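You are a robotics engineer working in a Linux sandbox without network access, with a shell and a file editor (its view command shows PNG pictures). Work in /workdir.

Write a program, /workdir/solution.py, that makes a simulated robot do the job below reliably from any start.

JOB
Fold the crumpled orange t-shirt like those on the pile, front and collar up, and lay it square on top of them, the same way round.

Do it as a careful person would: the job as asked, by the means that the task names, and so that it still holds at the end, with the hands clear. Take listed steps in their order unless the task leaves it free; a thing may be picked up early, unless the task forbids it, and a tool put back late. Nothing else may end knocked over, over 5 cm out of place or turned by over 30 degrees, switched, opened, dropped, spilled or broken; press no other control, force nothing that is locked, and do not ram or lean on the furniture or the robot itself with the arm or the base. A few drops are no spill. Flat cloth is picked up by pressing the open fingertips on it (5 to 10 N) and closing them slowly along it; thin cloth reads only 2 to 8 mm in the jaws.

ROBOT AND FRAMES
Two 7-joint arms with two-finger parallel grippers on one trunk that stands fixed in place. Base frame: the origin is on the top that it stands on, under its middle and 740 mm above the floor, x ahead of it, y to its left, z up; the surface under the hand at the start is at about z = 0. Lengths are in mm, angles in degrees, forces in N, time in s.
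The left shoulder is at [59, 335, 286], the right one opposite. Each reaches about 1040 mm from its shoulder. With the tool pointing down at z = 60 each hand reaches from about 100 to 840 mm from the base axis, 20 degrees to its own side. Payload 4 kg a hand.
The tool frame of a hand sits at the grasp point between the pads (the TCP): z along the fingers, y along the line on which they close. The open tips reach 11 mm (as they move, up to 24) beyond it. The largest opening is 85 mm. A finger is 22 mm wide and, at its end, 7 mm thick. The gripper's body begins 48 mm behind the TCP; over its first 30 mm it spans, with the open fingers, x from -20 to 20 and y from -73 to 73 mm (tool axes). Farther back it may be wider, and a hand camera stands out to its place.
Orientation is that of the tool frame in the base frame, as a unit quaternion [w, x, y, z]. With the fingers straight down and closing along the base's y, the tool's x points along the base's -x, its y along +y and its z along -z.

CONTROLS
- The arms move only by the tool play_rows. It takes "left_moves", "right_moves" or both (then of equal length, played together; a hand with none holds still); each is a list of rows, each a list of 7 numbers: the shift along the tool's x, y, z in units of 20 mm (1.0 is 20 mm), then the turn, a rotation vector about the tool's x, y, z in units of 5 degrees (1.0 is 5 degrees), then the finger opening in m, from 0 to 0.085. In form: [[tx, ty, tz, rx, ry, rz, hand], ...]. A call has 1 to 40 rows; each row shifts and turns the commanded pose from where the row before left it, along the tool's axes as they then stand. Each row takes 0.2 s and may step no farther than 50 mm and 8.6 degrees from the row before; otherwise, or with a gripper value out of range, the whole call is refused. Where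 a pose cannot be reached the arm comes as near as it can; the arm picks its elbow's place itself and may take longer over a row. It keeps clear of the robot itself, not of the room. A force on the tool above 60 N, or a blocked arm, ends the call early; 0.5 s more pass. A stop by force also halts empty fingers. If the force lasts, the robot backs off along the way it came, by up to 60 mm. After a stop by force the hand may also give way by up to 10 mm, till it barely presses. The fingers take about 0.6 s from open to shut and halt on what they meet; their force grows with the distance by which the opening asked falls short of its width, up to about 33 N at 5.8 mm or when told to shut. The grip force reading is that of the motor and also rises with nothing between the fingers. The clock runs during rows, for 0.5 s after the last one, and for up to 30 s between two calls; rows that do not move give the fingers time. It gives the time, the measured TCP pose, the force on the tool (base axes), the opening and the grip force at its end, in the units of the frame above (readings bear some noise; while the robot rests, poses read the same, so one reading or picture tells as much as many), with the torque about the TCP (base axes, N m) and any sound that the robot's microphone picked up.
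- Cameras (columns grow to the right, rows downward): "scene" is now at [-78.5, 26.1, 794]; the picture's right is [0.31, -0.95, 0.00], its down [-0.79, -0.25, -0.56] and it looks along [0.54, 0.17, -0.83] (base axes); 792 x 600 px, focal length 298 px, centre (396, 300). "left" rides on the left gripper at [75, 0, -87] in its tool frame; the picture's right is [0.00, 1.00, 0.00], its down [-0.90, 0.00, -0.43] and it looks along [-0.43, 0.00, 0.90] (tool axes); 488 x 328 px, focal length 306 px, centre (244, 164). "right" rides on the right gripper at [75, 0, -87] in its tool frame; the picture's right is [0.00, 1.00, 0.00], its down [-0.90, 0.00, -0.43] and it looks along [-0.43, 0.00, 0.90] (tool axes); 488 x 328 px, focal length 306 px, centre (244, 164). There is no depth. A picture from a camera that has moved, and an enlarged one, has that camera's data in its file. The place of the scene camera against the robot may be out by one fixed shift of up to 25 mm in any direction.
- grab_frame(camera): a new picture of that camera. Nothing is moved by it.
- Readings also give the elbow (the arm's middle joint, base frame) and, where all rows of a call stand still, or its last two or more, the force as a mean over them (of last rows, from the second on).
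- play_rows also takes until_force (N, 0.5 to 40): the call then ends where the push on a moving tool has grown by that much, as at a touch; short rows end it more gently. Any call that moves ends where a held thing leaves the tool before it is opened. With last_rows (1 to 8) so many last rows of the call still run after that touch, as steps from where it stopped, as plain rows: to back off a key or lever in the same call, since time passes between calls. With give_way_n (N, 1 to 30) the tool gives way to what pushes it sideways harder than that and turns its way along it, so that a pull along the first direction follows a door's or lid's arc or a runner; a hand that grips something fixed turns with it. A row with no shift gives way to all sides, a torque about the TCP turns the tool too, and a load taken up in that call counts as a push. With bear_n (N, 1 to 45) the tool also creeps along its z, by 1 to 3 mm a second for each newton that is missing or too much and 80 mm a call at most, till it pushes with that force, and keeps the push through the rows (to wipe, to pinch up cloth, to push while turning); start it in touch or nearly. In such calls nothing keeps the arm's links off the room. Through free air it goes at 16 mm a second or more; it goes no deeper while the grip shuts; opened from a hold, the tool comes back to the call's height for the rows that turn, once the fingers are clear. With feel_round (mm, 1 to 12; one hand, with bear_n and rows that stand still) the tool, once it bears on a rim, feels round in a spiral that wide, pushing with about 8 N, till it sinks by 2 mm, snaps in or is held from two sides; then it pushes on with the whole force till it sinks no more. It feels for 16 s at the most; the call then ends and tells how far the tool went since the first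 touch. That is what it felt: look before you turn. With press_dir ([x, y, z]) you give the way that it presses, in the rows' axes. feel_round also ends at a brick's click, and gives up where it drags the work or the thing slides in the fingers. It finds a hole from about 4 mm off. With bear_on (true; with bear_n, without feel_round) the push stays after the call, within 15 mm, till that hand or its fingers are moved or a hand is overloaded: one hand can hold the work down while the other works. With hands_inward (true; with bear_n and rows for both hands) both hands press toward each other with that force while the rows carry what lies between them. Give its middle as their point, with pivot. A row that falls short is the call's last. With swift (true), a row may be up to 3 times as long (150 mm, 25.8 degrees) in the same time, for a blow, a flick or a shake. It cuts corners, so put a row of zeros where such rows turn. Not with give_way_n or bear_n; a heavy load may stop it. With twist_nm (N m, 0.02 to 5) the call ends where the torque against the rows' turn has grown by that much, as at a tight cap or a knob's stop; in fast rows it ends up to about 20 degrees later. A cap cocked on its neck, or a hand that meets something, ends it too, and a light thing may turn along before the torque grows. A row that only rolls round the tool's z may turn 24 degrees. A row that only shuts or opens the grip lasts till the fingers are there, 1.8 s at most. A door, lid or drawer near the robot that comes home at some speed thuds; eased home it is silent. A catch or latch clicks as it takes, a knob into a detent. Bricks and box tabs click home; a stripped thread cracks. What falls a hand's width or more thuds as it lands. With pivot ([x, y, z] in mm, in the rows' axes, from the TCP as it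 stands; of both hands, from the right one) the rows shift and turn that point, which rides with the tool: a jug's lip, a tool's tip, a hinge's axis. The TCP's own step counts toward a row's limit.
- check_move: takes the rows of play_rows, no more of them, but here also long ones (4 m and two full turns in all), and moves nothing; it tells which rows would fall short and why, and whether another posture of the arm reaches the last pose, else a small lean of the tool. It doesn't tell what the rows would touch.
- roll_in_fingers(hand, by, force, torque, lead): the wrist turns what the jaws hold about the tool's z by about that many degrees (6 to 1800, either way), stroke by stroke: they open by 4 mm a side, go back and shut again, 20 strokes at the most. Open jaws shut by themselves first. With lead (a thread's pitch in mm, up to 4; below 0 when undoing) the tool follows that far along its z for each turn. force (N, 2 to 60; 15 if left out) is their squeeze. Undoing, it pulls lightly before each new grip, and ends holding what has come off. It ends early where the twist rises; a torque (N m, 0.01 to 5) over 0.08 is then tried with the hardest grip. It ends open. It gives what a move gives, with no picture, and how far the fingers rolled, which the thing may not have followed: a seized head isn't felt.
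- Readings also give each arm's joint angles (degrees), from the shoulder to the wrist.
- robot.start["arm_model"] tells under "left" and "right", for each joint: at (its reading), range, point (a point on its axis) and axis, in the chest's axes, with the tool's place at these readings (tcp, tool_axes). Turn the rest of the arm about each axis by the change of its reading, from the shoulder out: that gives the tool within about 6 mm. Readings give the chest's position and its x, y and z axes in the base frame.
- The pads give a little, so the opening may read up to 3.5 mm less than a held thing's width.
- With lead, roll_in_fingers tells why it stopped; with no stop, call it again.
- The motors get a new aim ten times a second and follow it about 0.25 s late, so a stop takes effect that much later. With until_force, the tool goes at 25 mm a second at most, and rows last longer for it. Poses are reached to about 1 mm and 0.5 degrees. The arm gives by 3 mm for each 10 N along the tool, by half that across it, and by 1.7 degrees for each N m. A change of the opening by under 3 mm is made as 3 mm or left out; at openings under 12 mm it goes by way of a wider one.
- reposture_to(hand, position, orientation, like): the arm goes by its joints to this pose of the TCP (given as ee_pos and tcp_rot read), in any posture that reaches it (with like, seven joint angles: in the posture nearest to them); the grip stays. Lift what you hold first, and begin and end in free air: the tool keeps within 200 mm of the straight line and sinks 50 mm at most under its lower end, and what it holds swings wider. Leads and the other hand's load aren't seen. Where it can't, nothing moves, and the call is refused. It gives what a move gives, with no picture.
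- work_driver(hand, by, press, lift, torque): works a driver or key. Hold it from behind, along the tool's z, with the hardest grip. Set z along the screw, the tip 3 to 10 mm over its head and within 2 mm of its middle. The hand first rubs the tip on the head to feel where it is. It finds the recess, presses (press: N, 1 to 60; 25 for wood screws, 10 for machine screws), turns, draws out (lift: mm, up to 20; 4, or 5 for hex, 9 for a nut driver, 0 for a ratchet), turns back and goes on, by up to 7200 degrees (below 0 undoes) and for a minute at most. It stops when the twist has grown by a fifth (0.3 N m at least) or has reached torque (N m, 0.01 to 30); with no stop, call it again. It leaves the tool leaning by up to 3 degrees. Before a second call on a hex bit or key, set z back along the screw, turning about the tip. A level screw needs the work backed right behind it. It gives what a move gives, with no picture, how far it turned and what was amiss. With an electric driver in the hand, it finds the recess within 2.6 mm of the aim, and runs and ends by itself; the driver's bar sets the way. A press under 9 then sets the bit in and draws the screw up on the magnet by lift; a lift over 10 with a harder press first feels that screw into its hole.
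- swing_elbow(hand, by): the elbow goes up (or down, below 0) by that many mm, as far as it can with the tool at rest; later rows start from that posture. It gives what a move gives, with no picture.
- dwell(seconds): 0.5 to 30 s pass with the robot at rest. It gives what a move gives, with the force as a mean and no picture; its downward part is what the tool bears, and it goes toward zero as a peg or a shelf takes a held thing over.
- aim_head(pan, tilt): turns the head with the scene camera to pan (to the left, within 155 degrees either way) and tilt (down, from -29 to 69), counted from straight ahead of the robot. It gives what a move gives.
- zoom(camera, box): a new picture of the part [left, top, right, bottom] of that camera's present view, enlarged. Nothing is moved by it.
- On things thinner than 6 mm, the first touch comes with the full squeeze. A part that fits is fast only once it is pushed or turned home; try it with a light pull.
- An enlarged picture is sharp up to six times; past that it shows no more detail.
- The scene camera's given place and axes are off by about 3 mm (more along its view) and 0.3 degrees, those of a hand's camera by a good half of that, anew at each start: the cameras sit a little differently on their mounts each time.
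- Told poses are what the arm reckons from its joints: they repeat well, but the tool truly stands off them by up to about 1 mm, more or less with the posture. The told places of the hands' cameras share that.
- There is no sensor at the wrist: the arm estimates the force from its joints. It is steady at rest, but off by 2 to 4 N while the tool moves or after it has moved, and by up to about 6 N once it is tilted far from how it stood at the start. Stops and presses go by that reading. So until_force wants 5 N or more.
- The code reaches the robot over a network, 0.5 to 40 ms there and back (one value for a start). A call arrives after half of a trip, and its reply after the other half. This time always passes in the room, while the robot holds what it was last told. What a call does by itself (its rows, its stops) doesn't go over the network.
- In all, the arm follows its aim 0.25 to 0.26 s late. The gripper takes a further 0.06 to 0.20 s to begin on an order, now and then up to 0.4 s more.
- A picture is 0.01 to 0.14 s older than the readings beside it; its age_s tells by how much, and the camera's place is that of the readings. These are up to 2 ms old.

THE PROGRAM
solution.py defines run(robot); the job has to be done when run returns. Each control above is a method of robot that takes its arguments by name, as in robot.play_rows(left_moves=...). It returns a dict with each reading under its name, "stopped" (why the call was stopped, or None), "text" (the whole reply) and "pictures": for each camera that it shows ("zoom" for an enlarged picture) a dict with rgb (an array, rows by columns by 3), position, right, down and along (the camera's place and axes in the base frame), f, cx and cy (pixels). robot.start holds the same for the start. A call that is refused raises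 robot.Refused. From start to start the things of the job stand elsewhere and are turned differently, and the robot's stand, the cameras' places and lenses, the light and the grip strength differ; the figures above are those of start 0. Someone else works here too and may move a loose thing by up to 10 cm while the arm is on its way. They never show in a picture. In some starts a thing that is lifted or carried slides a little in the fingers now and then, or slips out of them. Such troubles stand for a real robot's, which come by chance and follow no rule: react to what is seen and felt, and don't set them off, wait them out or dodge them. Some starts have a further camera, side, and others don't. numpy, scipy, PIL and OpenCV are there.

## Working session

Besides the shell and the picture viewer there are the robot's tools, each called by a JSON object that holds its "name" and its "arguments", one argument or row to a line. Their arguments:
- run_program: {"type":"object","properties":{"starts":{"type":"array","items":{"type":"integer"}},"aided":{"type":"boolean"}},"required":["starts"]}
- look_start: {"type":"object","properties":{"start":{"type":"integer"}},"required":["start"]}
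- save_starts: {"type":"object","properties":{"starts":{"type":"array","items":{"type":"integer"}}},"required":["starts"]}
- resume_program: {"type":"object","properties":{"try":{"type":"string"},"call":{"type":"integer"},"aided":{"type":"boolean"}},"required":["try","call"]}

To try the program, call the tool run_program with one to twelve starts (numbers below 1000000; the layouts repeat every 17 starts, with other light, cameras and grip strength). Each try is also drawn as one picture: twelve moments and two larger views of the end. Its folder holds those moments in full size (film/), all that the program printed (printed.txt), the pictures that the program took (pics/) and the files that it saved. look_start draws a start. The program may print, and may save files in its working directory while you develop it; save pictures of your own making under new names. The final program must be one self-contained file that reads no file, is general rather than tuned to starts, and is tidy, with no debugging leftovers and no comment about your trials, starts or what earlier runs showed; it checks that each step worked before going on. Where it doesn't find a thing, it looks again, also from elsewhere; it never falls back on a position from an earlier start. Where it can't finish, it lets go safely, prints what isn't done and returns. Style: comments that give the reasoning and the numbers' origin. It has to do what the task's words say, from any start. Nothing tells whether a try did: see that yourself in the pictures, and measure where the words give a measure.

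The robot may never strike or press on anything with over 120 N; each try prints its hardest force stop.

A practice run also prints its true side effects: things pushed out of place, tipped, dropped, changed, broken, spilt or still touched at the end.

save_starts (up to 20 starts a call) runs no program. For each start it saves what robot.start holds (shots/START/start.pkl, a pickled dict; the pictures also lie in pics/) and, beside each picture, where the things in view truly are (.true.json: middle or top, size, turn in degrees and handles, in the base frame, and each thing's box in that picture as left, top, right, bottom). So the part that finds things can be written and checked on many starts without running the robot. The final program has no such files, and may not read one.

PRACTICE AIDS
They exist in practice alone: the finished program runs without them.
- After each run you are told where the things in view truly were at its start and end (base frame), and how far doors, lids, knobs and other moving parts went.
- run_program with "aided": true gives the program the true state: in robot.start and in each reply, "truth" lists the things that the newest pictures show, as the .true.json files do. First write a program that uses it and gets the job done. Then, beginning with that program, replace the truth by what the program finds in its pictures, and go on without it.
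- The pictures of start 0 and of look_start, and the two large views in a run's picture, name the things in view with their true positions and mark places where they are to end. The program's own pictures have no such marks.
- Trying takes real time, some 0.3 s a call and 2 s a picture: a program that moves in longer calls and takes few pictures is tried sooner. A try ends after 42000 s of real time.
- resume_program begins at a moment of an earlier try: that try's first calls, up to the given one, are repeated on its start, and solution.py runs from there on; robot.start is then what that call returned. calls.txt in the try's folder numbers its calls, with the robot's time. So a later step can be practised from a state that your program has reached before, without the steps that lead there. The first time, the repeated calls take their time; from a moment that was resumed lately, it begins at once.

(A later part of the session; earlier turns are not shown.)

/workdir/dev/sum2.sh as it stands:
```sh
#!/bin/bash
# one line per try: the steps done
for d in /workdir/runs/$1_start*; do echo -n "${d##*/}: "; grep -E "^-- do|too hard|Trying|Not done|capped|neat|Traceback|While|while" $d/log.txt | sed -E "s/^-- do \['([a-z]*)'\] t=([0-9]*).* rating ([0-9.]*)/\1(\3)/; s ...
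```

```bash
cd /workdir/dev; ./sum2.sh 033; cat dbg.py; cat build.sh
```

```text
033_start159: heap(0.4) tip(0.5) spread(0.4) hem(110.1) X hem(1.9) side(0.1) side(2.2) tow(1.6) half(5.7) heap(0.4) tip(0.5) spread(0.5) spread(0.4) hem(108.3) X hem(1.9) hem(2.1) side(0.0) side(0.8) tow(2.2) half(6.8) stack(5.8) neat True 
033_start160: heap(0.4) tip(0.4) spread(0.5) spread(1.1) hem(93.7) X hem(1.9) hem(7.3) side(0.9) side(0.6) tow(2.0) half(5.5) stack(5.8) neat True 
033_start161: heap(0.5) tip(0.4) spread(0.5) spread(0.5) hem(2.7) side(0.7) side(0.0) tow(3.0) tow(6.6) half(10.4) heap(0.4) tip(0.5) spread(0.4) spread(0.5) hem(122.8) X hem(1.8) side(1.1) side(1.8) tow(3.0) half(6.5) stack(5.6) capped 
033_start163: heap(0.4) tip(0.5) spread(0.4) hem(93.5) X hem(1.8) spread(0.4) hem(1.8) side(1.0) side(0.0) tow(3.6) half(7.6) stack(6.2) neat False capped 
033_start165: heap(0.4) tip(0.4) spread(0.5) spread(1.1) hem(118.7) X hem(1.9) hem(2.4) side(0.0) side(0.8) tow(2.5) half(6.9) heap(0.4) tip(0.5) spread(0.4) spread(0.4) hem(110.8) X hem(1.9) hem(4.5) side(0.0) side(1.0) tow(2.4) tow(5.9) capped 
033_start170: heap(0.4) tip(0.6) spread(0.4) spread(1.1) spread(0.7) hem(3.4) spread(0.7) spread(1.7) hem(3.7) spread(1.1) hem(90.6) X hem(1.8) hem(1.9) side(0.0) side(0.8) tow(3.8) half(11.2) stack(6.9) neat True 
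033_start171: heap(0.4) tip(1.1) spread(0.4) spread(0.5) hem(2.1) hem(2.1) side(0.0) side(0.9) tow(2.1) tow(6.1) half(10.2) stack(12.0) neat True 
033_start172: heap(0.8) tip(0.3) spread(2.3) spread(2.3) hem(12.5) X hem(1.5) hem(1.6) side(3.1) side(0.1) half(1.7) stack(1.2) neat False capped 
033_start179: heap(0.8) tip(3.8) spread(4.0) spread(7.2) hem(16.0) X hem(3.7) hem(4.8) side(5.3) side(0.3) half(1.9) heap(0.1) tip(0.2) spread(3.9) hem(5.3) spread(6.7) hem(29.0) X hem(4.9) spread(6.4) spread(8.3) capped 
033_start181: heap(0.8) tip(0.1) spread(2.1) spread(1.7) hem(6.3) [a move ended early: a hand fell short] hem(66.1) X hem(21.6) X hem(66.1) X hem(21.6) X heap(0.1) tip(0.2) spread(2.1) spread(1.6) hem(20.0) X hem(1.5) hem(3.1) side(3.0) side(0.1) half(1.3) stack(3.4) neat False capped 
033_start184: heap(0.5) tip(0.5) spread(0.6) hem(20.7) X hem(3.6) side(0.2) side(2.5) tow(3.3) half(7.9) stack(6.2) neat True 
033_start186: heap(0.4) tip(0.5) spread(0.5) [a move ended early: stopped in row 3 (ri] tip(0.5) spread(0.5) spread(0.4) hem(123.6) X hem(1.9) hem(4.4) side(1.0) side(0.0) tow(1.9) tow(6.3) half(10.3) [a move ended early: a hand fell short] heap(0.4) tip(0.8) spread(0.5) spread(0.4) hem(116.2) X hem(1.9) side(2.2) side(0.0) capped 

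# ---- dev only
import builtins, time, pickle, zlib, base64, inspect
_log = open('log.txt', 'w'); _t0 = time.time(); _c = [time.process_time(), 0]
def print(*a, **k): builtins.print(*a, file=_log, flush=True)
np.set_printoptions(precision=0, suppress=True, linewidth=200)
class Spy:
    def __init__(s, r): s.r = r; s.start = r.start; s.Refused = r.Refused; s.last = {}
    def __getattr__(s, n):
        def f(**k):
            cpu = time.process_time() - _c[0]
            try: r = getattr(s.r, n)(**k); _c[1] += 1
            except s.Refused as e: _c[1] += 1; print('REFUSED', n, k.get('hand'), str(e)[:300]); raise
            if n in ('grab_frame', 'zoom'):
                T = r.get('truth', []) or []
                t = [t for t in T if t['name'] == 'small t-shirt']
                print(f"#{_c[1]} pic {k['camera']} cpu{cpu:.1f}", *([] if not t else ['own', np.array(t[0]['own_corners'], int).tolist(), 'neck', t[0]['neck'], 'open', t[0]['lies_open'], 'top', t[0]['top_z'], 'corners', np.array(t[0]['corners'], int).tolist()]))
                for t in T:
                    key = t['name'] + str(t['centre'][2] > 20)
                    if t['name'] != 'small t-shirt' and (key not in s.last or length(np.subtract(s.last[key], t['centre'])) > 2):
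                        s.last[key] = t['centre']; print('   thing', {a: b for a, b in t.items() if a != 'box'})
            elif 't' in r:
                rows = len(k.get('left_moves') or k.get('right_moves') or [])
                who = [x.function for x in inspect.stack(0)[1:6] if x.function not in ('play', 'move', 'travel', '<lambda>')][0]
                print(f"#{_c[1]} [{time.time()-_t0:.0f}s t={r['t']} cpu{cpu:.1f}] {who}{rows} {(r['stopped'] or '')[:120]}", ' | '.join(
                    f"{[round(x) for x in r[h+'_ee_pos']]} F{[round(x) for x in r[h+'_contact_force']]} o{r[h+'_opening']} g{round(r[h+'_finger_force'])} q{[round(x) for x in r.get(h+'_joint angles',[])]}" for h in HANDS).replace(', ', ','))
            _c[0] = time.process_time()
            return r
        return f
def _dump(job):
    R = job.room
    d = dict(job={k: v for k, v in vars(job).items() if k not in ('hands', 'room', 'pile', 'layout')}, pile=vars(job.pile), pose=job.hands.arms.pose,
             layout={k: v for k, v in vars(job.layout).items() if k not in ('room', 'pile')}, room={k: getattr(R, k) for k in ('corners', 'walls', 'things', 'blind')})
    open(f'state_{_c[1]}.txt', 'w').write(base64.b64encode(zlib.compress(pickle.dumps(d))).decode())
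def _restore(job, text):
    d = pickle.loads(zlib.decompress(base64.b64decode(text))); vars(job).update(d['job'])
    R = job.room = job.hands.room = object.__new__(Room); vars(R).update(d['room']); R.top = filled(R.corners); R.to_edge = distance_to(~R.top) - distance_to(R.top)
    R.outlines = [cv2.convexHull(o.astype(np.float32))[:, 0].astype(float) for o in outlines(R.things, 2500)]
    R.to_things = distance_to(np.any([R.blind] + [filled(o) for o in R.outlines], 0)); job.hands.arms.walls = R.walls
    d['pile'].pop('body', 0); job.pile = Pile(**d['pile']); L = job.layout = object.__new__(Layout); vars(L).update(d['layout'], room=R, pile=job.pile)
_step = Job.step
CAP = 640; ONCE = True
class Capped(Exception): pass
def _logged_step(job):
    if job.hands.arms.reading['t'] - _T0[0] > CAP: raise Capped
    if not job.layout: job.survey()
    _dump(job); print(f'== step after call {_c[1]}', 'things', [(o.mean(0), round(area(o) / 100)) for o in job.room.outlines], job.done[-3:]); return _step(job)
Job.step = _logged_step
_survey = Job.survey; _T0 = [0]
def _logged_survey(job):
    if 'STATE' in globals(): _c[1] = STATE_CALL; _T0[0] = job.hands.arms.reading['t']; return _restore(job, STATE)
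    _survey(job); print('pile', vars(job.pile))
Job.survey = _logged_survey
_layout = Layout.__init__
def _logged_layout(L, *a):
    _layout(L, *a); print('layout', {k: v for k, v in vars(L).items() if k not in ('room', 'pile')})
Layout.__init__ = _logged_layout
_do = Job.do
def _logged_do(self, name, shirt, options, shape, *a, **k):
    if ONCE and name == 'heap' and self.done[-1] in ('stack', 'slide'): raise Capped
    print(f"-- do ['{name}'] t={self.hands.arms.reading['t']} rating", round(min(rate(self.room, o)[0] for o, _ in options), 1))
    r = _do(self, name, shirt, options, shape, *a, **k)
    if not r: print('   (too hard)')
    return r
Job.do = _logged_do
def _tell(cls, name):
    f = getattr(cls, name)
    def g(self, *a, **k):
        r = f(self, *a, **k); print('  ', name, vars(r) if isinstance(r, Pile) else np.round(r, 1) if isinstance(r, float) else [np.round(x) for x in r] if isinstance(r, tuple) else r, *(['print'] if getattr(self, 'shows_print', 0) else [])); return r
    g.__wrapped__ = f; setattr(cls, name, g)
for _n in ('hem', 'fit', 'squared', 'faces_up', 'askew', 'droops', 'collar'): _tell(Shirt, _n)
_tell(Job, 'neat'); _tell(Job, 'find_pile'); _tell(Hands, 'height_at'); _tell(Job, 'way_home')
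_aim = Hands.aim
def _logged_aim(self, hand, grip, shirt):
    g = _aim(self, hand, grip, shirt); print('   aim', hand, g, 'moved', round(dot(g[:2] - grip[:2], inward_of(grip)[0]))); return g
Hands.aim = _logged_aim
_find = Hands.find_shirt
def _logged_find(self, points, height):
    n = _c[1]; s = _find(self, points, height)
    open(f'shirt_{_c[1]}.txt', 'w').write(' '.join(f'{x:.0f}' for x in s.outline[::2].ravel()))
    if height > 10:
        fr = s.squared.__wrapped__(s, 0)[0]; print('   print area', len(s.print) * 4, 'at', to_local(fr, s.print).mean(0) if len(s.print) else '', 'views', len(s.views))
        for h in HANDS:
            v = self.view(h); sl = (at(s.outline, height) - v.eye) @ v.axes.T; uv = v.centre + v.focal * sl[:, :2] / sl[:, 2:]
            b = np.clip(np.r_[uv.min(0) - 25, uv.max(0) + 25], 0, (488, 328, 488, 328))
            if b[2] - b[0] > 40 and b[3] - b[1] > 40: self.robot.zoom(camera=h, box=[int(x) for x in b])
    return s
Hands.find_shirt = _logged_find
_run = run
def run(robot):
    global FIRST
    FIRST = 1 - 2 * (int(robot.start['pictures']['left']['rgb'].astype(int).sum()) % 2); print('FIRST', FIRST)
    try: _run(Spy(robot))
    except Capped: print('capped')
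    except Exception:
        import traceback; print(traceback.format_exc()); raise
#!/bin/bash
# build.sh [try call [patch.py]]
cd /workdir; cat dev/src/*_*.py > solution.py
[ -n "$3" ] && cat $3 >> solution.py
cat dev/dbg.py >> solution.py
[ -n "$2" ] && echo "STATE_CALL = $2; STATE = '$(cat runs/$1/state_$2.txt)'" >> solution.py
python3 -m py_compile solution.py && wc -l solution.py
```

```bash
cd /workdir/dev; cat src/f_plan.py; ls ../runs/033_start159 | head -30; ls ../runs/033_start159/pics | wc -l
```

```text
# ----------------------------------------------------------------- strokes
# The shirt's right half, lying flat: x from its middle, y from its hem.  These
# are the measures of the small t-shirt, taken from pictures of it laid out.
HEM, ARMPIT, SLEEVE, SEAM, NECK, NAPE = 160, (161, 252), (205, 360), (130, 392), (50, 428), (0, 413)
CUFFS = 470        # between two hands that hold it taut by its cuffs

# A stroke gives each hand that takes part a list of poses in some frame, as a
# rule a grip and then the way along which the cloth is led.
SPARE = 11         # the outer finger comes down this far outside the cloth's edge
THIN, THICK = 39, 60   # openings for a bare edge and for one with more layers a little way behind it
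OVERHANG = 54      # the collar is laid this far past the hem, which makes the front as long as on the pile
ASIDE = 65         # from the middle to each of two hands side by side: any nearer, they would have to lean apart
CREEP = 7          # while the folded shirt hangs and is laid down, its collar end moves about this far toward -x
AJAR = 13          # down to this opening the fingers close slowly; by then the cloth has risen between them


def grip(edge, inward, opening=THIN, lean=2):
    """The pose of a pinch on an edge: its inner finger stays, its outer one sweeps the edge in.

    On a stack the fingers lean, so that the outer one is on the table while the
    inner one is on top of the cloth.
    """
    along = unit(inward)
    return pose(np.asarray(edge) + along * (opening - SPARE), max(2.5, .45 * lean), inward + 90, along * lean, opening)


def inward_of(grips):
    """A grip's direction into the cloth and its lean; it always leans that way a little."""
    along = unit(grips[..., 3] - 90)
    lean = dot(grips[..., 4:6], along)
    return along * np.sign(lean)[..., None], abs(lean)


def tipping(grip):
    """A grip's tilt about the line on which the fingers close."""
    return dot(grip[4:6], unit(grip[3]))


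def over(grips):
    """Where the open hand waits above a grip."""
    poses = grips.copy()
    poses[..., :3] += at(-inward_of(grips)[0] * grips[..., 6:] / 2, CLEAR)
    return poses


def way(points, inward=90, tilt=(0, 0)):
    return [pose(p[:2], p[2], inward + 90, tilt) for p in points]


def arc(start, end, height, inward, count):
    """Half an ellipse from one point over to another."""
    angles = np.linspace(0, np.pi, count + 1)[1:, None]
    start, end = np.asarray(start, float), np.asarray(end, float)
    return way(start + (end - start) * (1 - np.cos(angles)) / 2 + np.sin(angles) * [0, 0, height], inward)


def pair(side):
    """Each hand with the sign of its x, given that of the left one."""
    return ('left', side), ('right', -side)


def drag(hand):
    """Hang the shirt from one point and draw it down along -y: its lowest point trails."""
    return {hand: way([(0, 440, 496), (0, 220, 255), (0, 0, 12)])}


def spread(side, span):
    """Hang it from two tips and draw it down along -y, so that it falls open behind the hands."""
    return {h: way([(s * span / 2, 400, 400), (s * span / 2, 200, 200), (s * span / 2, 0, 11)], 90 + 90 * s)
            for h, s in pair(side)}


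def take_hem(side, half=HEM, edges=(0, 0)):
    """Grips on the hem's corners; `edges` tells where its edge lies at either hand."""
    return {h: [grip((s * (half - 10), y), 90)] for (h, s), y in zip(pair(side), edges)}


def lay_by_hem(side):
    """The collar touches first; the hands travel the shirt's length, or a pleat would be left across it."""
    return {h: way([(s * (HEM - 12), y, z) for y, z in ((447, 426), (242, 216), (47, 24), (22, 9))]) for h, s in pair(side)}


def take_side(side, sleeve_hand, sleeve=(SLEEVE[0], SLEEVE[1] - 14), hem=(HEM, 14)):
    return {h: [grip((side * x, y), 90 + 90 * side)] for h, (x, y) in ((sleeve_hand, sleeve), (OTHER[sleeve_hand], hem))}


def fold_side(grips, side, half_width, count=2):
    """Fold one side in by its sleeve and its hem corner.

    At the sleeve the bend takes up 8 mm of cloth; the open hem springs back by as much.
    The sleeve is let go higher up, since the other one may lie there already.
    """
    stroke = {}
    for hand, (first,) in grips.items():
        bend, z = (8, 24) if first[1] > ARMPIT[1] else (0, 11)
        end = side * (2 * half_width + bend) - first[0]
        stroke[hand] = [first, *arc(first[:3], (end, first[1], z), .45 * abs(end - first[0]), 90 + 90 * side, count)]
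    return stroke


def tow(side, width, distance):
    """Draw the strip nearer by its hem."""
    grips = {h: grip((s * (width / 2 - 15), 0), 90, lean=4) for h, s in pair(side)}
    return {h: [g, *way([(g[0], g[1] - distance, 9)])] for h, g in grips.items()}


def fold_in_half(side, spots):
    """Take the strip by its shoulders, flaps and all, and bring them over to the hem.

    The hands rise and sink at less than 45 degrees, so that they never pull at the half that stays.
    """
    stroke = {}
    for hand, s in pair(side):
        x = spots[s][0] + 2 * s                    # a little wider keeps the collar edge taut
        stroke[hand] = [grip(spots[s], -90, THICK, 5), *way([(x, 200, 165), (x, THICK - SPARE - OVERHANG, 26)], -90)]
    return stroke


def take_packet(side, size):
    """Take the folded shirt (frame at its middle, y to the collar) by its fold, so that both halves hang down.

    The hands keep well in from the corners: held there, the flaps would swing outward and widen it.
    """
    return {h: [grip((s * ASIDE, -size / 2), 90, lean=9),
                *way([(s * ASIDE, 90 - size / 2, 76), (s * ASIDE, 180 - size / 2, size + 20)])]
            for h, s in pair(side)}


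def lay_packet(side, size, top):
    """The collar touches first.  The hands sink as fast as they travel, so that nothing slides on what lies below."""
    hang = size - (THIN - SPARE)
    steps = ((-20, hang + 70), (0, hang + 22), (hang / 2, hang / 2 + 24), (hang + 4, 22))
    return {h: way([(s * ASIDE, size / 2 - y, top + z) for y, z in steps], 90, (0, 15)) for h, s in pair(side)}


def put(frame, stroke):
    """A stroke in a frame, or in each of many frames."""
    return {h: placed(np.asarray(frame)[..., None, :], np.array(poses)) for h, poses in stroke.items()}


def slant(poses):
    """How far the line from the right hand to the left one is turned from lying square across the robot."""
    return wrap(bearing(np.subtract(poses['left'], poses['right'])) - 90)


def joined(first, second):
    """One stroke after another.  Two hands turn with the line between them, so that the cloth is not wrung."""
    stroke = {}
    for hand in first:
        old = np.array(first[hand])
        new = np.array(np.broadcast_to(second[hand], old.shape[:-2] + second[hand].shape[-2:]))
        if len(first) == 2:
            turn = slant(second) - slant(first)[..., -1:]
        else:
            turn = heading(hand, new) - heading(hand, old)[..., -1:]
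        new[..., 3] = old[..., -1:, 3] + turn
        stroke[hand] = np.concatenate([old, new], -2)
    return stroke


def moved(frames, x, y, turn=0):
    return np.concatenate([to_world(frames, np.array([x, y], float)), frames[..., 2:] + turn], -1)


def sideways(frames, end):
    """The shirt's own frame after it was spread by one side, with its hem toward this end of the x axis."""
    return moved(frames, end * 180, HEM - 28, end * 90)


def rate(room, stroke, keep=7):
    """Strain of a stroke with the best tilts and each camera on its better side; and the stroke so done.

    For many frames at once, only the strains are given.
    """
    fits = {}
    for hand, poses in stroke.items():
        both = np.stack([poses, poses + [0, 0, 0, 180, 0, 0, 0]], -3)
        grips = int(poses[..., 0, 6].max() > 0)
        # Rather than roll the wrist near its stop, a hand twists the tuft that it holds.
        roll = roll_of(hand, both)
        roll += wrap(roll[..., :1]) - roll[..., :1]
        twist = np.clip(np.clip(roll, -135, 135) - roll, -50, 50) * (np.arange(roll.shape[-1]) >= grips)
        both[..., 3] += twist
        if len(stroke) == 2:
            # A camera that stands out toward a near hand needs both hands to lean apart.
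            across = (stroke[OTHER[hand]] - poses)[..., None, :, :2]
            facing = (dot(unit(both[..., 3]), across) > .7 * length(across)) & (length(across) < 220)
            both[..., 4:6] += 10 * facing[..., None] * unit(both[..., 3])
        first = both[..., :grips, :]
        parts = [eased(hand, first, room.walls, keep, over(first)), eased(hand, both[..., grips:, :], room.walls, keep)]
        options, balls, strain = (np.concatenate(p, axis) for p, axis in zip(zip(*parts), (-3, -4, -2)))
        middle = np.concatenate([over(first), both[..., grips:, :]], -2)[..., :2]       # the open gripper is 146 mm wide
        near = excess(look_up(room.to_things, middle), 95, 62) + excess(look_up(room.to_edge, both[..., :2]), 45, 10)
        extra = excess(abs(roll + twist), 150, 170) + (twist / 30) ** 2 + near * (both[..., 2] < 40)
        options[..., grips:, :, :] = both[..., grips:, None, :]      # along the way, the tilts are chosen when it is played
        fits[hand] = options, balls, strain + extra[..., None]
    hands = [h for h in HANDS if h in stroke]
    # The axes are: frames, first camera's side, second one's, poses, first tilt, second tilt.
    total = fits[hands[0]][2][..., :, None, :, :, None]
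    if len(hands) == 2:
        total = total + fits['right'][2][..., None, :, :, None, :] + crowding(
            fits['left'][1][..., :, None, :, :, None, :, :], fits['right'][1][..., None, :, :, None, :, :, :])
    each = total.min((-1, -2))
    whole = (each.max(-1) + each.mean(-1)) / 2
    if whole.ndim > 2:
        return whole.min((-1, -2)), None
    sides = np.unravel_index(whole.argmin(), whole.shape)
    tilts = np.array([np.unravel_index(t.argmin(), t.shape) for t in total[sides]]).T
    stroke = {h: fits[h][0][side, np.arange(len(tilt)), tilt] for h, side, tilt in zip(hands, sides, tilts)}
    for poses in stroke.values():
        # A tipped finger works with the low third of its 22 mm, so the hand is set off till that is on the spot.
        poses[:, :2] += np.clip(tipping(poses[0]), -8, 8) * unit(poses[:, 3])
    return whole.min(), stroke


def least(room, *strokes, keep=1):
    return np.min([rate(room, stroke, keep)[0] for stroke in strokes], 0)


def patch(half_widths):
    """Points that cover a shape given as (y, half width) pairs."""
    rows, widths = np.array(half_widths, float).T
    rows_at = np.unique(np.r_[rows, np.arange(rows[0], rows[-1], 60)])
    return np.array([(share * np.interp(y, rows, widths), y) for y in rows_at for share in np.linspace(-1, 1, 7)])


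def best_frame(room, cloth, costs):
    """The frame on the table in which the cloth has room and the strokes strain the arms least."""
    def ranked(frames, keep):
        total = room.cramp(to_world(frames[:, None], cloth))
        for cost, count in zip([None, *costs], np.geomspace(keep, keep / 10, len(costs) + 1)):
            if cost:                               # in portions, which keeps the arrays small
                total = total + np.concatenate([cost(some) for some in np.array_split(frames, len(frames) // 150 + 1)])
            order = np.argsort(total)[:int(count)]
            frames, total = frames[order], total[order]
        return frames, total

    spots = grid(np.arange(0, 900, 35), np.arange(-800, 800, 35))
    spots = spots[(look_up(room.to_edge, spots) > 0)
                  & (np.max([length(spots - SHOULDER[h][:2]) for h in HANDS], 0) < 1000)]
    frames = np.array([(*spot, turn) for spot in spots for turn in range(0, 360, 10)], float)
    frames, total = ranked(frames[room.cramp(to_world(frames[:, None], cloth)) < 2 * LIMIT], 4000)
    if not len(frames):
        raise Trouble('there is no room on the table')
    frames, total = ranked((frames[:4, None] + grid((-14, 0, 14), (-14, 0, 14), (-4, 0, 4))).reshape(-1, 3), 1000)
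    return frames[0], total[0]


DRAGGED = patch(((-25, 40), (250, 125), (480, 100)))
SPREAD = patch(((-30, 240), (200, 230), (365, 170)))
FLAT = patch(((0, HEM), (250, HEM + 10), (360, SLEEVE[0]), (NECK[1], 60)))
STRIP = patch(((0, 92), (NECK[1], 92)))
PACKET = patch(((-45, 120), (230, 120)))
TOWS = (0, *range(40, 221, 15))


class Layout:
    """Where on the table each step is done."""

    def __init__(self, room, pile):
        self.room, self.pile = room, pile
        _, self.shift, self.side = min(((*self.pile_place(pile, side), side) for side in (-1, 1)), key=lambda found: found[0])
        # Folding in half turns the collar end round, so the hands' sides swap between the two frames.
        self.flat = best_frame(room, FLAT, [
            lambda f: least(room, put(f, lay_by_hem(-self.side))),
            lambda f: np.maximum(*[least(room, put(f, take_hem(side))) for side in (1, -1)]),
            lambda f: self.side_fold(f, 1),
            lambda f: self.side_fold(f, -1),
            self.last_steps])[0]
        self.drags = {h: best_frame(room, DRAGGED, [
            lambda f: least(room, put(f, drag(h))),
            lambda f: least(room, put(f, {h: [grip((0, -20), 90)], OTHER[h]: [grip((0, 470), -90)]})),
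            lambda f: least(room, put(f, {OTHER[h]: [grip((0, 280), -90)]}))])[0] for h in HANDS}
        self.spread, _, self.spread_side = min(((*best_frame(room, SPREAD, [
            lambda f: least(room, put(f, spread(side, CUFFS))),
            lambda f: least(room, put(moved(f, 0, 340, 180), take_hem(-side))),
            lambda f: least(room, *[put(sideways(f, end), take_hem(s)) for end in (1, -1) for s in (1, -1)]),
            *[lambda f, h=h, s=s: least(room, put(f, {h: [grip((s * 90, 330), -90 - s * 35)],
                                                      OTHER[h]: [grip((-s * 190, -22), 90 - s * 25)]}))
              for h, s in pair(side)]]), side) for side in (-1, 1)), key=lambda found: found[1])
        self.planned_cramp = self.cramp()

    def cramp(self):
        places = (self.flat, FLAT), (self.spread, SPREAD), *[(frame, DRAGGED) for frame in self.drags.values()]
        return sum(self.room.cramp(to_world(frame, shape)) for frame, shape in places)

    def outdated(self):
        """Whether something has come to stand in the way since."""
        return self.cramp() > self.planned_cramp + LIMIT

    def onto_pile(self, side, frame):
        return put(frame, lay_packet(side, self.pile.body[1], self.pile.top))

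    def pile_place(self, pile, side):
        """The least strain of laying the shirt on the pile, and how far the pile must slide along its axes for that."""
        shifts = np.array([(0, 0)] + [unit(a) * d for a in (0, 90, 180, 270) for d in range(40, 321, 40)])
        frames = np.array([moved(pile.frame, *shift) for shift in shifts])
        cost = 6 * (length(shifts) > 0) + length(shifts) / 40 + least(self.room, self.onto_pile(side, frames), keep=4)
        cost += excess(look_up(self.room.to_edge, to_world(frames[:, None], pile.local())).min(-1), 20, -5)
        return cost.min(), shifts[cost.argmin()]

    def side_fold(self, frames, side):
        return least(self.room, *[put(frames, fold_side(take_side(side, h), side, self.pile.body[0] / 2)) for h in HANDS])

    def finishing(self, frames, distance):
        """Strain of the last steps if the strip is first towed this far."""
        width, size = self.pile.body
        towed = moved(frames, 0, -distance)
        carry = joined(put(moved(towed, 0, size / 2 - OVERHANG, 180), take_packet(self.side, size)),
                       self.onto_pile(self.side, moved(self.pile.frame, *self.shift)))
        carry = {h: poses[..., [0, 2, 3, -1], :] for h, poses in carry.items()}
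        fold = put(towed, fold_in_half(-self.side, {s: (s * ASIDE, 420) for s in (1, -1)}))
        cost = least(self.room, fold, keep=4) + least(self.room, carry, keep=4)
        if distance:
            cost = cost + 2 + least(self.room, put(frames, tow(-self.side, width, distance)), keep=4)
        return cost + self.room.cramp(to_world(towed[..., None, :], STRIP))

    def last_steps(self, frames):
        return np.min([self.finishing(frames, distance) for distance in TOWS[::4]], 0)


calls.txt
film
film.png
log.txt
pics
printed.txt
shirt_108.txt
shirt_124.txt
shirt_136.txt
shirt_151.txt
shirt_162.txt
shirt_174.txt
shirt_186.txt
shirt_200.txt
shirt_214.txt
shirt_228.txt
shirt_240.txt
shirt_256.txt
shirt_267.txt
shirt_290.txt
shirt_33.txt
shirt_43.txt
shirt_54.txt
shirt_66.txt
shirt_82.txt
shirt_96.txt
solution.py
state_106.txt
state_118.txt
state_133.txt
182
```

```bash
cd /workdir/dev; for k in 159 160 161 163 165 170 171 172 179 181 184 186; do echo "=== $k $(grep FIRST ../runs/033_start$k/log.txt)"; grep -E "^-- do \['(side|tow|half|stack|heap)|squared|faces_up|collar|neat|Trying" ../runs/033_start$k/log.txt | cut -c1-150; done
```

```text
=== 159 FIRST 1
-- do ['heap'] t=78.3 rating 0.4
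-- do ['side'] t=191.9 rating 0.1
   squared [array([335., 208., 334.]), array([275., 416.]), np.float64(53.0)]
-- do ['side'] t=218.5 rating 2.2
   squared [array([376., 182., 327.]), array([175., 428.]), np.float64(9.0)]
-- do ['tow'] t=243.5 rating 1.6
   squared [array([284.,  62., 330.]), array([172., 423.]), np.float64(9.0)]
-- do ['half'] t=273.2 rating 5.7
   squared [array([208., -68., 331.]), array([184., 211.]), np.float64(16.0)] print
   faces_up False print
-- do ['heap'] t=295.4 rating 0.4
-- do ['side'] t=478.8 rating 0.0
   squared [array([345., 222., 329.]), array([262., 422.]), np.float64(20.0)]
-- do ['side'] t=505.4 rating 0.8
   squared [array([383., 198., 326.]), array([174., 428.]), np.float64(10.0)]
-- do ['tow'] t=529.0 rating 2.2
   squared [array([291.,  59., 324.]), array([174., 426.]), np.float64(10.0)]
-- do ['half'] t=561.2 rating 6.8
   squared [array([205., -67., 323.]), array([180., 213.]), np.float64(13.0)] print
   faces_up True print
-- do ['stack'] t=588.8 rating 5.8
   squared [array([670., 473.,  48.]), array([184., 212.]), np.float64(13.0)] print
   squared [array([670., 473.,  48.]), array([184., 212.]), np.float64(13.0)] print
   collar 7.0 print
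   faces_up True print
   neat True
=== 160 FIRST -1
-- do ['heap'] t=76.7 rating 0.4
-- do ['side'] t=270.1 rating 0.9
   squared [array([416., 164., 320.]), array([252., 412.]), np.float64(51.0)]
-- do ['side'] t=289.3 rating 0.6
   squared [array([385., 187., 327.]), array([168., 427.]), np.float64(11.0)]
-- do ['tow'] t=314.1 rating 2.0
   squared [array([292.,  49., 325.]), array([169., 427.]), np.float64(10.0)]
-- do ['half'] t=338.6 rating 5.5
   squared [array([ 180., -122.,  327.]), array([175., 219.]), np.float64(10.0)] print
   faces_up True print
-- do ['stack'] t=367.0 rating 5.8
   squared [array([658., 482.,  48.]), array([178., 225.]), np.float64(10.0)] print
   squared [array([658., 482.,  48.]), array([178., 225.]), np.float64(10.0)] print
   collar -3.0 print
   faces_up True print
   neat True
=== 161 FIRST -1
-- do ['heap'] t=80.5 rating 0.5
-- do ['side'] t=229.9 rating 0.7
   squared [array([393., 178., 324.]), array([258., 418.]), np.float64(28.0)]
-- do ['side'] t=244.7 rating 0.0
   squared [array([363., 202., 328.]), array([179., 422.]), np.float64(11.0)]
-- do ['tow'] t=268.9 rating 3.0
   squared [array([270.,  70., 330.]), array([179., 422.]), np.float64(9.0)]
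-- do ['tow'] t=292.3 rating 6.6
   squared [array([208., -33., 331.]), array([181., 426.]), np.float64(10.0)]
-- do ['half'] t=314.5 rating 10.4
   squared [array([ 115., -181.,  337.]), array([188., 195.]), np.float64(25.0)] print
-- do ['heap'] t=345.1 rating 0.4
-- do ['side'] t=520.8 rating 1.1
   squared [array([400., 162., 318.]), array([262., 411.]), np.float64(59.0)]
-- do ['side'] t=543.7 rating 1.8
   squared [array([370., 185., 325.]), array([179., 428.]), np.float64(9.0)]
-- do ['tow'] t=571.0 rating 3.0
   squared [array([281.,  63., 326.]), array([178., 425.]), np.float64(8.0)]
-- do ['half'] t=596.8 rating 6.5
   squared [array([195., -60., 325.]), array([179., 206.]), np.float64(11.0)] print
   faces_up True print
-- do ['stack'] t=627.6 rating 5.6
=== 163 FIRST -1
-- do ['heap'] t=80.0 rating 0.4
-- do ['side'] t=270.2 rating 1.0
   squared [array([399., 168., 321.]), array([250., 421.]), np.float64(30.0)]
-- do ['side'] t=293.5 rating 0.0
   squared [array([371., 189., 324.]), array([178., 426.]), np.float64(6.0)]
-- do ['tow'] t=316.5 rating 3.6
   squared [array([294.,  64., 320.]), array([179., 426.]), np.float64(7.0)]
-- do ['half'] t=342.7 rating 7.6
   squared [array([180., -62., 328.]), array([182., 218.]), np.float64(10.0)] print
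   faces_up True print
-- do ['stack'] t=372.6 rating 6.2
   squared [array([667., 487.,  44.]), array([188., 211.]), np.float64(11.0)] print
   squared [array([667., 487.,  44.]), array([188., 211.]), np.float64(11.0)] print
   collar -37.0 print
   faces_up True print
   neat False
=== 165 FIRST 1
-- do ['heap'] t=78.9 rating 0.4
-- do ['side'] t=255.4 rating 0.0
   squared [array([349., 216., 329.]), array([264., 417.]), np.float64(29.0)]
-- do ['side'] t=282.6 rating 0.8
   squared [array([386., 190., 325.]), array([177., 422.]), np.float64(10.0)]
-- do ['tow'] t=307.1 rating 2.5
   squared [array([284.,  62., 325.]), array([177., 423.]), np.float64(9.0)]
-- do ['half'] t=335.2 rating 6.9
   squared [array([197., -76., 320.]), array([179., 209.]), np.float64(9.0)] print
   faces_up False print
-- do ['heap'] t=358.8 rating 0.4
-- do ['side'] t=562.7 rating 0.0
   squared [array([328., 214., 334.]), array([255., 414.]), np.float64(30.0)]
-- do ['side'] t=588.7 rating 1.0
   squared [array([361., 194., 330.]), array([176., 421.]), np.float64(11.0)]
-- do ['tow'] t=613.7 rating 2.4
   squared [array([275.,  58., 330.]), array([175., 422.]), np.float64(12.0)]
-- do ['tow'] t=643.5 rating 5.9
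=== 170 FIRST 1
-- do ['heap'] t=80.9 rating 0.4
-- do ['side'] t=486.2 rating 0.0
   squared [array([341., 214., 326.]), array([261., 421.]), np.float64(27.0)]
-- do ['side'] t=512.1 rating 0.8
   squared [array([379., 189., 323.]), array([176., 427.]), np.float64(8.0)]
-- do ['tow'] t=535.4 rating 3.8
   squared [array([279.,  61., 321.]), array([178., 429.]), np.float64(7.0)]
-- do ['half'] t=559.9 rating 11.2
   squared [array([156., -83., 320.]), array([182., 212.]), np.float64(13.0)] print
   faces_up True print
-- do ['stack'] t=598.6 rating 6.9
   squared [array([670., 480.,  46.]), array([187., 210.]), np.float64(12.0)] print
   squared [array([670., 480.,  46.]), array([187., 210.]), np.float64(12.0)] print
   collar -14.0 print
   faces_up True print
   neat True
=== 171 FIRST 1
-- do ['heap'] t=82.3 rating 0.4
-- do ['side'] t=275.2 rating 0.0
   squared [array([347., 215., 329.]), array([257., 420.]), np.float64(38.0)]
-- do ['side'] t=300.6 rating 0.9
   squared [array([381., 190., 326.]), array([171., 429.]), np.float64(11.0)]
-- do ['tow'] t=324.8 rating 2.1
   squared [array([276.,  63., 329.]), array([171., 427.]), np.float64(11.0)]
-- do ['tow'] t=354.3 rating 6.1
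   squared [array([206., -37., 331.]), array([173., 426.]), np.float64(12.0)]
-- do ['half'] t=379.7 rating 10.2
   squared [array([ 119., -181.,  340.]), array([173., 204.]), np.float64(13.0)] print
   faces_up True print
-- do ['stack'] t=415.1 rating 12.0
   squared [array([660., 486.,  48.]), array([180., 214.]), np.float64(8.0)] print
   squared [array([660., 486.,  48.]), array([180., 214.]), np.float64(8.0)] print
   collar 6.0 print
   faces_up True print
   neat True
=== 172 FIRST 1
-- do ['heap'] t=70.4 rating 0.8
-- do ['side'] t=249.9 rating 3.1
   squared [array([410., -95., 175.]), array([257., 425.]), np.float64(38.0)]
-- do ['side'] t=274.1 rating 0.1
   squared [array([371., -91., 174.]), array([185., 426.]), np.float64(9.0)]
-- do ['half'] t=298.2 rating 1.7
   squared [array([398.,  96., 179.]), array([187., 214.]), np.float64(14.0)] print
   faces_up True print
-- do ['stack'] t=343.7 rating 1.2
   squared [array([ 279., -534.,  -81.]), array([201., 217.]), np.float64(16.0)] print
   squared [array([ 279., -534.,  -81.]), array([201., 217.]), np.float64(16.0)] print
   collar -37.0 print
   faces_up False print
   neat False
=== 179 FIRST 1
-- do ['heap'] t=81.3 rating 0.8
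-- do ['side'] t=292.8 rating 5.3
   squared [array([359., -46., 182.]), array([262., 416.]), np.float64(23.0)]
-- do ['side'] t=316.6 rating 0.3
   squared [array([312., -49., 178.]), array([169., 424.]), np.float64(7.0)]
-- do ['half'] t=340.1 rating 1.9
   squared [array([314., 146., 168.]), array([173., 214.]), np.float64(21.0)] print
-- do ['heap'] t=363.1 rating 0.1
=== 181 FIRST 1
-- do ['heap'] t=73.4 rating 0.8
Trying again: a move ended early: a hand fell short
-- do ['heap'] t=265.7 rating 0.1
-- do ['side'] t=457.2 rating 3.0
   squared [array([ 407., -100.,  175.]), array([255., 413.]), np.float64(26.0)]
-- do ['side'] t=480.1 rating 0.1
   squared [array([366., -94., 171.]), array([169., 425.]), np.float64(7.0)]
-- do ['half'] t=510.3 rating 1.3
   squared [array([395.,  91., 169.]), array([174., 214.]), np.float64(10.0)] print
   faces_up True print
-- do ['stack'] t=555.5 rating 3.4
   squared [array([ 244., -538.,  -80.]), array([181., 214.]), np.float64(10.0)] print
   squared [array([ 244., -538.,  -80.]), array([181., 214.]), np.float64(10.0)] print
   collar -22.0 print
   faces_up True print
   neat False
=== 184 FIRST 1
-- do ['heap'] t=75.2 rating 0.5
-- do ['side'] t=210.5 rating 0.2
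   squared [array([295., 170., 328.]), array([258., 415.]), np.float64(39.0)]
-- do ['side'] t=237.5 rating 2.5
   squared [array([326., 146., 324.]), array([178., 427.]), np.float64(10.0)]
-- do ['tow'] t=265.3 rating 3.3
   squared [array([274.,  76., 325.]), array([179., 428.]), np.float64(10.0)]
-- do ['half'] t=290.2 rating 7.9
   squared [array([162., -77., 325.]), array([182., 217.]), np.float64(13.0)] print
   faces_up True print
-- do ['stack'] t=326.0 rating 6.2
   squared [array([626., 441.,  44.]), array([192., 210.]), np.float64(10.0)] print
   squared [array([626., 441.,  44.]), array([192., 210.]), np.float64(10.0)] print
   collar -15.0 print
   faces_up True print
   neat True
=== 186 FIRST -1
-- do ['heap'] t=78.6 rating 0.4
Trying again: a move ended early: stopped in row 3 (right hand): the held thing left the tool; the commanded pose is now the measured one
-- do ['side'] t=333.4 rating 1.0
   squared [array([406., 174., 323.]), array([246., 414.]), np.float64(27.0)]
-- do ['side'] t=358.2 rating 0.0
   squared [array([373., 198., 328.]), array([166., 425.]), np.float64(13.0)]
-- do ['tow'] t=383.9 rating 1.9
   squared [array([274.,  62., 330.]), array([167., 426.]), np.float64(8.0)]
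-- do ['tow'] t=412.1 rating 6.3
   squared [array([210., -40., 331.]), array([166., 426.]), np.float64(9.0)]
-- do ['half'] t=434.1 rating 10.3
Trying again: a move ended early: a hand fell short
-- do ['heap'] t=468.2 rating 0.4
-- do ['side'] t=613.3 rating 2.2
   squared [array([405., 162., 322.]), array([248., 421.]), np.float64(44.0)]
-- do ['side'] t=638.2 rating 0.0
```

```bash
cd /workdir/dev; cat top.py; cat neck.py; cat src/g_shirt.py
```

```text
"""top.py run 'k k' : packet before and after stacking, mapped to the plan in its own frame, with the true neck"""
from off import *
import json
S, g = build('[a-i]'); ims = []
for k in sys.argv[2].split():
    d = f'/workdir/runs/{sys.argv[1]}_start{k}'; log = open(d + '/log.txt').read(); zs = sorted(glob.glob(d + '/pics/*zoom.png')); n = 0
    for blk in log.split('== step after call ')[1:]:
        if 'print area' not in blk: continue
        count = len(re.findall(r'pic ', blk.split('print area')[1].split('squared')[0])) - 2; fs = zs[n:n + count]; n += count
        fr, size = [np.array(a.replace(',', ' ').split(), float) for a in re.findall(r'squared \[array\(\[([^\]]*)\]\), array\(\[([^\]]*)\]', blk)[0]]
        z = 57 if "'stack']" in blk.split('\n')[0] else 15
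        cams = [json.load(open(f[:-3] + 'json')) for f in fs]; c = None
        P = [load(f) for f in fs]; p = min(P, key=lambda p: S.length(np.array(p['position'][:2]) - fr[:2]) / p['position'][2])
        def uv(q): s = (q - p['position']) @ np.array([p['right'], p['down'], p['along']]).T; return np.array([p['cx'], p['cy']]) - .5 + p['f'] * s[..., :2] / s[..., 2:]
        loc = (np.moveaxis(np.indices((420, 380))[::-1], 0, -1) - (190, 210)) / (1.5, -1.5)
        im = cv2.remap(p['rgb'][..., ::-1].copy(), uv(S.at(S.to_world(fr, loc), z)).astype('f4'), None, cv2.INTER_LINEAR).astype(float); im = np.clip(im * 215 / np.percentile(im, 98), 0, 255).astype('u1')
        px = lambda q: tuple(np.rint(np.array(q) * (1.5, -1.5) + (190, 210)).astype(int).tolist())
        cv2.rectangle(im, px(-size / 2), px(size / 2), (0, 255, 0), 1); cv2.line(im, px((0, -140)), px((0, 140)), (0, 255, 0), 1); t = ''
        m = re.findall(r'neck \[([^\]]*)\]', blk)
        if m: q = S.to_local(fr, np.array(m[0].split(','), float)[:2]); cv2.circle(im, px(q), 4, (255, 0, 0), -1); t = f'{q[0] * np.sign(q[1]):.0f}'
        if z == 15: im = im[::-1, ::-1].copy()
        cv2.putText(im, f"{k} {'stack' if z > 20 else 'half'} {t}", (4, 16), 0, .6, (0, 0, 255), 2); ims.append(im)
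mont(ims, 'm.png', 6, 323, 357)
"""neck.py 'runs' : the collar's offset at each stage, true and from the silhouette"""
from off import *
import zlib, base64, pickle
S, g = build('[a-i]'); np.set_printoptions(precision=0, suppress=True, linewidth=200); err = {}
def collar(sh, fr):
    xs = np.arange(-110, 111, 2.); loc = S.to_local(fr, sh.outline)
    top = np.array([loc[abs(loc[:, 0] - x) < abs(loc[:, 0] - x).min() + 1.5, 1].max() for x in xs]); top = np.maximum(top, top.max() - 45)
    best = max(((np.interp([c - w, c + w], xs, top).sum() - np.interp([c - w + 22, c + w - 22], xs, top).sum() * .75 - np.interp([c - w - 12, c + w + 12], xs, top).sum() * .25, c) for c in range(-40, 41) for w in (44, 47, 50, 53)))
    return best[1]
for run in sys.argv[1].split():
  for d in sorted(glob.glob(f'/workdir/runs/{run}_start*')):
    log = open(d + '/log.txt').read(); ns = sorted(int(re.findall(r'shirt_(\d+)', f)[0]) for f in glob.glob(d + '/shirt_*.txt')); line = ''
    for blk in log.split('== step after call ')[1:]:
        c0 = int(blk.split()[0]); later = [n for n in ns if n > c0]; m = re.findall(r'neck \[([^\]]*)\]', blk)
        if not later or not m: continue
        st = pickle.loads(zlib.decompress(base64.b64decode(open(f'{d}/state_{c0}.txt').read())))['job']; done = st['done']; does = re.findall(r"-- do \['(\w+)'\]", blk)
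        if done[-1] not in ('hem', 'side', 'tow', 'half', 'stack') or done[-1] == 'hem' and does[-1:] != ['side']: continue
        sh = object.__new__(S.Shirt); sh.trace(S.border(np.loadtxt(f'{d}/shirt_{later[0]}.txt').reshape(-1, 2), 2)); neck = np.array(m[0].split(','), float)[:2]; name = done[-1]
        if name == 'hem': fr = sh.fit(S.BODY, st['frame'])[0]; line += '\n' + d[-12:] + ' '; e = ''
        elif name == 'side' and done[-2] == 'hem': fr = sh.fit(S.BODY[S.BODY[:, 0] < 60], st['frame'])[0]; name = 'one'; e = np.array([sh.edge(fr, 0, 1, y) for y in (30, 200, 370)])
        else:
            fr, size, _ = sh.squared(st['frame'][2] + 180 * (name == 'half')); y = size[1] / 2
            e = np.array([sum(sh.edge(fr, 0, s, v) for s in (1, -1)) for v in (30 - y, 0, y - 50)])
        t = S.to_local(fr, neck)[0]; c = sh.collar(fr) if hasattr(sh, 'collar') else collar(sh, fr); err.setdefault(name, []).append((t, c - t, *e))
        line += f'{name} {t:3.0f}/{c:3.0f} {e} '
    print(line, end='')
print()
for k, v in err.items(): print(k, 'mean', np.mean(v, 0), 'sd', np.std(v, 0), 'max err', abs(np.array(v)[:, 1]).max().round())
# ------------------------------------------------------------------- shirt
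HALF_OUTLINE = np.array([(0, 0), (HEM, 0), ARMPIT, SLEEVE, SEAM, NECK, NAPE], float)
BODY = border(np.r_[HALF_OUTLINE, HALF_OUTLINE[-2:0:-1] * (-1, 1)], 12)
BODY = BODY[(BODY[:, 1] < ARMPIT[1] - 25) | (abs(BODY[:, 0]) < 100)]     # the sleeves lie differently each time
PRINT = 2750       # the area of the picture on its chest
POINTS = 8         # how far the collar's points stand out of a folded shirt
DISC = np.array([spot for spot in grid(*[range(-48, 49, 6)] * 2) if length(spot) < 50])


class Shirt:
    """The orange shirt as seen from above.  Where views overlap, the earlier one counts."""

    def __init__(self, views, room, height):
        self.views = views
        cloth = seen = np.zeros(PLAN_SIZE[::-1], bool)
        for view in views:
            cloth, seen = np.where(seen, cloth, view.plan(view.orange, height) > .5), seen | view.seen(height)
        cloth &= seen & (room.to_edge > -100)
        found = outlines(~opened(~cloth, 6), 3000)
        self.found = bool(found)
        if not found:
            return
        self.trace(found[0])
        inside = filled(found[0])
        self.whole = look_up(distance_to(~seen), self.outline).min() > 6
        self.to_print = distance_to(~cloth & inside)
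        self.print = cells_to_mm(np.argwhere(opened(inside & seen & ~cloth, 8))[:, ::-1])
        self.shows_print = len(self.print) * CELL ** 2 > PRINT / 4

    def trace(self, line):
        """Note the outline, anticlockwise and with a point every 2 mm, and its corners and notches."""
        self.depth = distance_to(~filled(line)) - distance_to(filled(line))       # negative outside the cloth
        line = line[::-1] if cv2.contourArea(line.astype(np.float32), True) < 0 else line
        line = ndimage.gaussian_filter1d(line, 1.5, axis=0, mode='wrap')
        along = np.cumsum(length(line - np.roll(line, 1, 0)))
        line = self.outline = np.stack([np.interp(np.arange(0, along[-1], CELL), along, c, period=along[-1]) for c in line.T], 1)
        bend = wrap(bearing(np.roll(line, -18, 0) - line) - bearing(line - np.roll(line, 18, 0)))
        self.corners, self.notches = (np.flatnonzero((b > 45) & (b == ndimage.maximum_filter1d(b, 41, mode='wrap')))
                                      for b in (bend, -bend))

    def inward(self, point):
        """The bearing into the cloth from a point of its outline."""
        return bearing(DISC[look_up(self.depth, point + DISC) > 0].mean(0))

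    def farthest(self, point):
        return self.outline[np.argmax(length(self.outline - point))]

    def neighbours(self, frame):
        """Two tips to hold next, after a lay by two others that ended on the x axis of this frame.

        The shirt falls open when it hangs from two neighbours among its sleeves and hem corners.
        """
        line, count = self.outline, len(self.outline)
        x, y = to_local(frame, line).T
        ends = {way: line[np.argmax(-way * x - y)] for way in (1, -1)}      # reached along the outline either way
        free = self.corners[y[self.corners] > 90]
        # A free sleeve has a corner within 110 mm of its armpit's notch; on the hem's side there is none so near.
        cuffs = [(way * (corner - notch) % count * CELL, notch, way)
                 for notch in self.notches[y[self.notches] > 70] for corner in free for way in (1, -1)]
        if not cuffs or min(cuffs)[0] > 110:
            lowest = line[max(free, key=y.__getitem__, default=np.argmax(y))]
            return lowest, min(ends.values(), key=lambda end: abs(length(end - lowest) - 2 * HEM))
        _, notch, way = min(cuffs)
        along = way * (free - notch) % count * CELL
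        cuff = line[free[np.argmax(along * (along < 170))]]                 # the cuff's upper corner
        # The end that was held beyond its shoulder is the other sleeve if it is far off, or else the neck.
        if length(ends[way] - cuff) > 320:
            return cuff, ends[way]
        return cuff, next((tip for tip in line[free[np.argsort(-along)]] if length(tip - cuff) > 220), ends[-way])

    def edge(self, frame, axis, sign, where):
        """How far the cloth reaches along an axis of a frame, in a finger's width round `where` on the other axis."""
        local = to_local(frame, self.outline)
        off = abs(local[:, 1 - axis] - where)
        return np.max(sign * local[off < off.min() + 5, axis])

    def cuff(self, frame, side):
        """The upper corner of a sleeve of the flat shirt."""
        return self.outline[np.argmax(to_local(frame, self.outline) @ (side, .5))]

    def askew(self, frame):
        """Whether a sleeve is tucked in or the collar is off the middle: the body, a tube, has rolled off its seams."""
        x = to_local(frame, self.outline)[:, 0]
        collar = np.subtract(*[self.edge(frame, 0, side, NAPE[1] - 5) for side in (1, -1)]) / 2
        return min(x.max(), -x.min()) < HEM + 12 or abs(collar) > 21

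    def droops(self, frame):
        """Whether a shoulder has a pleat; smooth, it reaches out 165 mm just below its seam."""
        return min(self.edge(frame, 0, side, SEAM[1] - 12) for side in (1, -1)) < 146

    def side_grips(self, frame, side, sleeve_hand):
        """Grips on one side of the flat shirt: on the sleeve's tip and on the hem's corner."""
        sleeve = to_local(frame, self.cuff(frame, side))[1] - 14
        return take_side(side, sleeve_hand, *[(self.edge(frame, 0, side, y), y) for y in (sleeve, 14)])

    def hem(self):
        """The hem's frame and half width if it lies open: a straight edge of its length between square corners."""
        line, count, corners = self.outline, len(self.outline), self.corners
        best = None, 1
        for a, b in ((a, b) for a in corners for b in corners if 1.55 * HEM < length(line[b] - line[a]) < 2.15 * HEM):
            frame = np.array([*(line[a] + line[b]) / 2, bearing(line[b] - line[a])])
            local = to_local(frame, np.roll(line, -a, 0))
            end = (b - a) % count
            sides = local[-np.arange(20, 70)] - local[0], local[(end + np.arange(20, 70)) % count] - local[end]
            misfit = max(abs(local[:end, 1]).max() / 30, abs(wrap(bearing(np.concatenate(sides)) - 90)).max() / 30)
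            if misfit < best[1]:
                best = (frame, local[end, 0]), misfit
        return best[0]

    def fit(self, points, frame):
        """The frame near the given one in which these points lie best on the outline, and their misfit.

        The misfit leaves out the worst twentieth of them: a turned-up corner does not count.
        """
        for step in (16, 8, 4, 2, 1):
            frames = frame + grid(*[range(-2, 3)] * 3) * (step, step, step / 4)
            frame = frames[np.minimum(abs(look_up(self.depth, to_world(frames[:, None], points))), 25).mean(-1).argmin()]
        return frame, np.percentile(abs(look_up(self.depth, to_world(frame, points))), 95)

    def faces_up(self, frame):
        """Whether all the print shows on this frame's middle line, toward -y: a twist or a loose flap hides some."""
        if len(self.print) * CELL ** 2 < .8 * PRINT:
            return False
        x, y = to_local(frame, self.print).mean(0)
        return abs(x) < 18 and y < -18

    def collar(self, frame):
        """How far the collar is off the middle of the folded shirt: its two points stand out of the edge at +y."""
        xs = np.arange(-110, 111, 2)
        x, y = to_local(frame, self.outline).T
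        off = abs(x - xs[:, None])
        top = np.where(off < off.min(1, keepdims=True) + 1.5, y, y.max() - 45).max(1)
        middle, half = grid(range(-40, 41), NECK[0] + np.arange(-6, 4, 3)).T
        inside, points, outside = (np.interp(middle - half - d, xs, top) + np.interp(middle + half + d, xs, top) for d in (-22, 0, 12))
        return middle[np.argmax(points - .75 * inside - .25 * outside)]

    def core(self):
        """The outline without the slivers of light that show round an edge."""
        return (outlines(opened(self.depth > 0, 8), 0) or [self.outline])[0]

    def squared(self, near):
        """Frame and size of the rectangle that the shirt fills, and by how much its outline strays from that.

        Each side lies where the outline runs along it for the most part.  Whatever sticks out counts;
        the rounded corners and the neck's dip, a tenth of the outline, do not.
        """
        outline = self.core()
        frame = rectangle(outline, near)[0]
        for _ in range(3):
            local = to_local(frame, self.outline)
            sides = np.r_[local.T, -local.T] / np.tile(np.ptp(local, axis=0), 2)[:, None]
            sides = [local[(sides.argmax(0) == i) & (abs(sides[1 - i % 2]) < .4)] for i in range(4)]
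            if min(map(len, sides)) < 10:
                return frame, np.ptp(local, axis=0), np.inf
            reach = np.array([np.median(side[:, i % 2]) for i, side in enumerate(sides)])
            slant = np.mean([np.polyfit(side[:, 1], side[:, 0], 1)[0] for side in sides[::2]])
            frame = moved(frame, *(reach[:2] + reach[2:]) / 2, -np.degrees(slant))
        size = reach[:2] - reach[2:]
        beyond = (abs(to_local(frame, outline)) - size / 2).max(1)
        return frame, size, max(beyond.max(), -np.percentile(beyond, 10))
```

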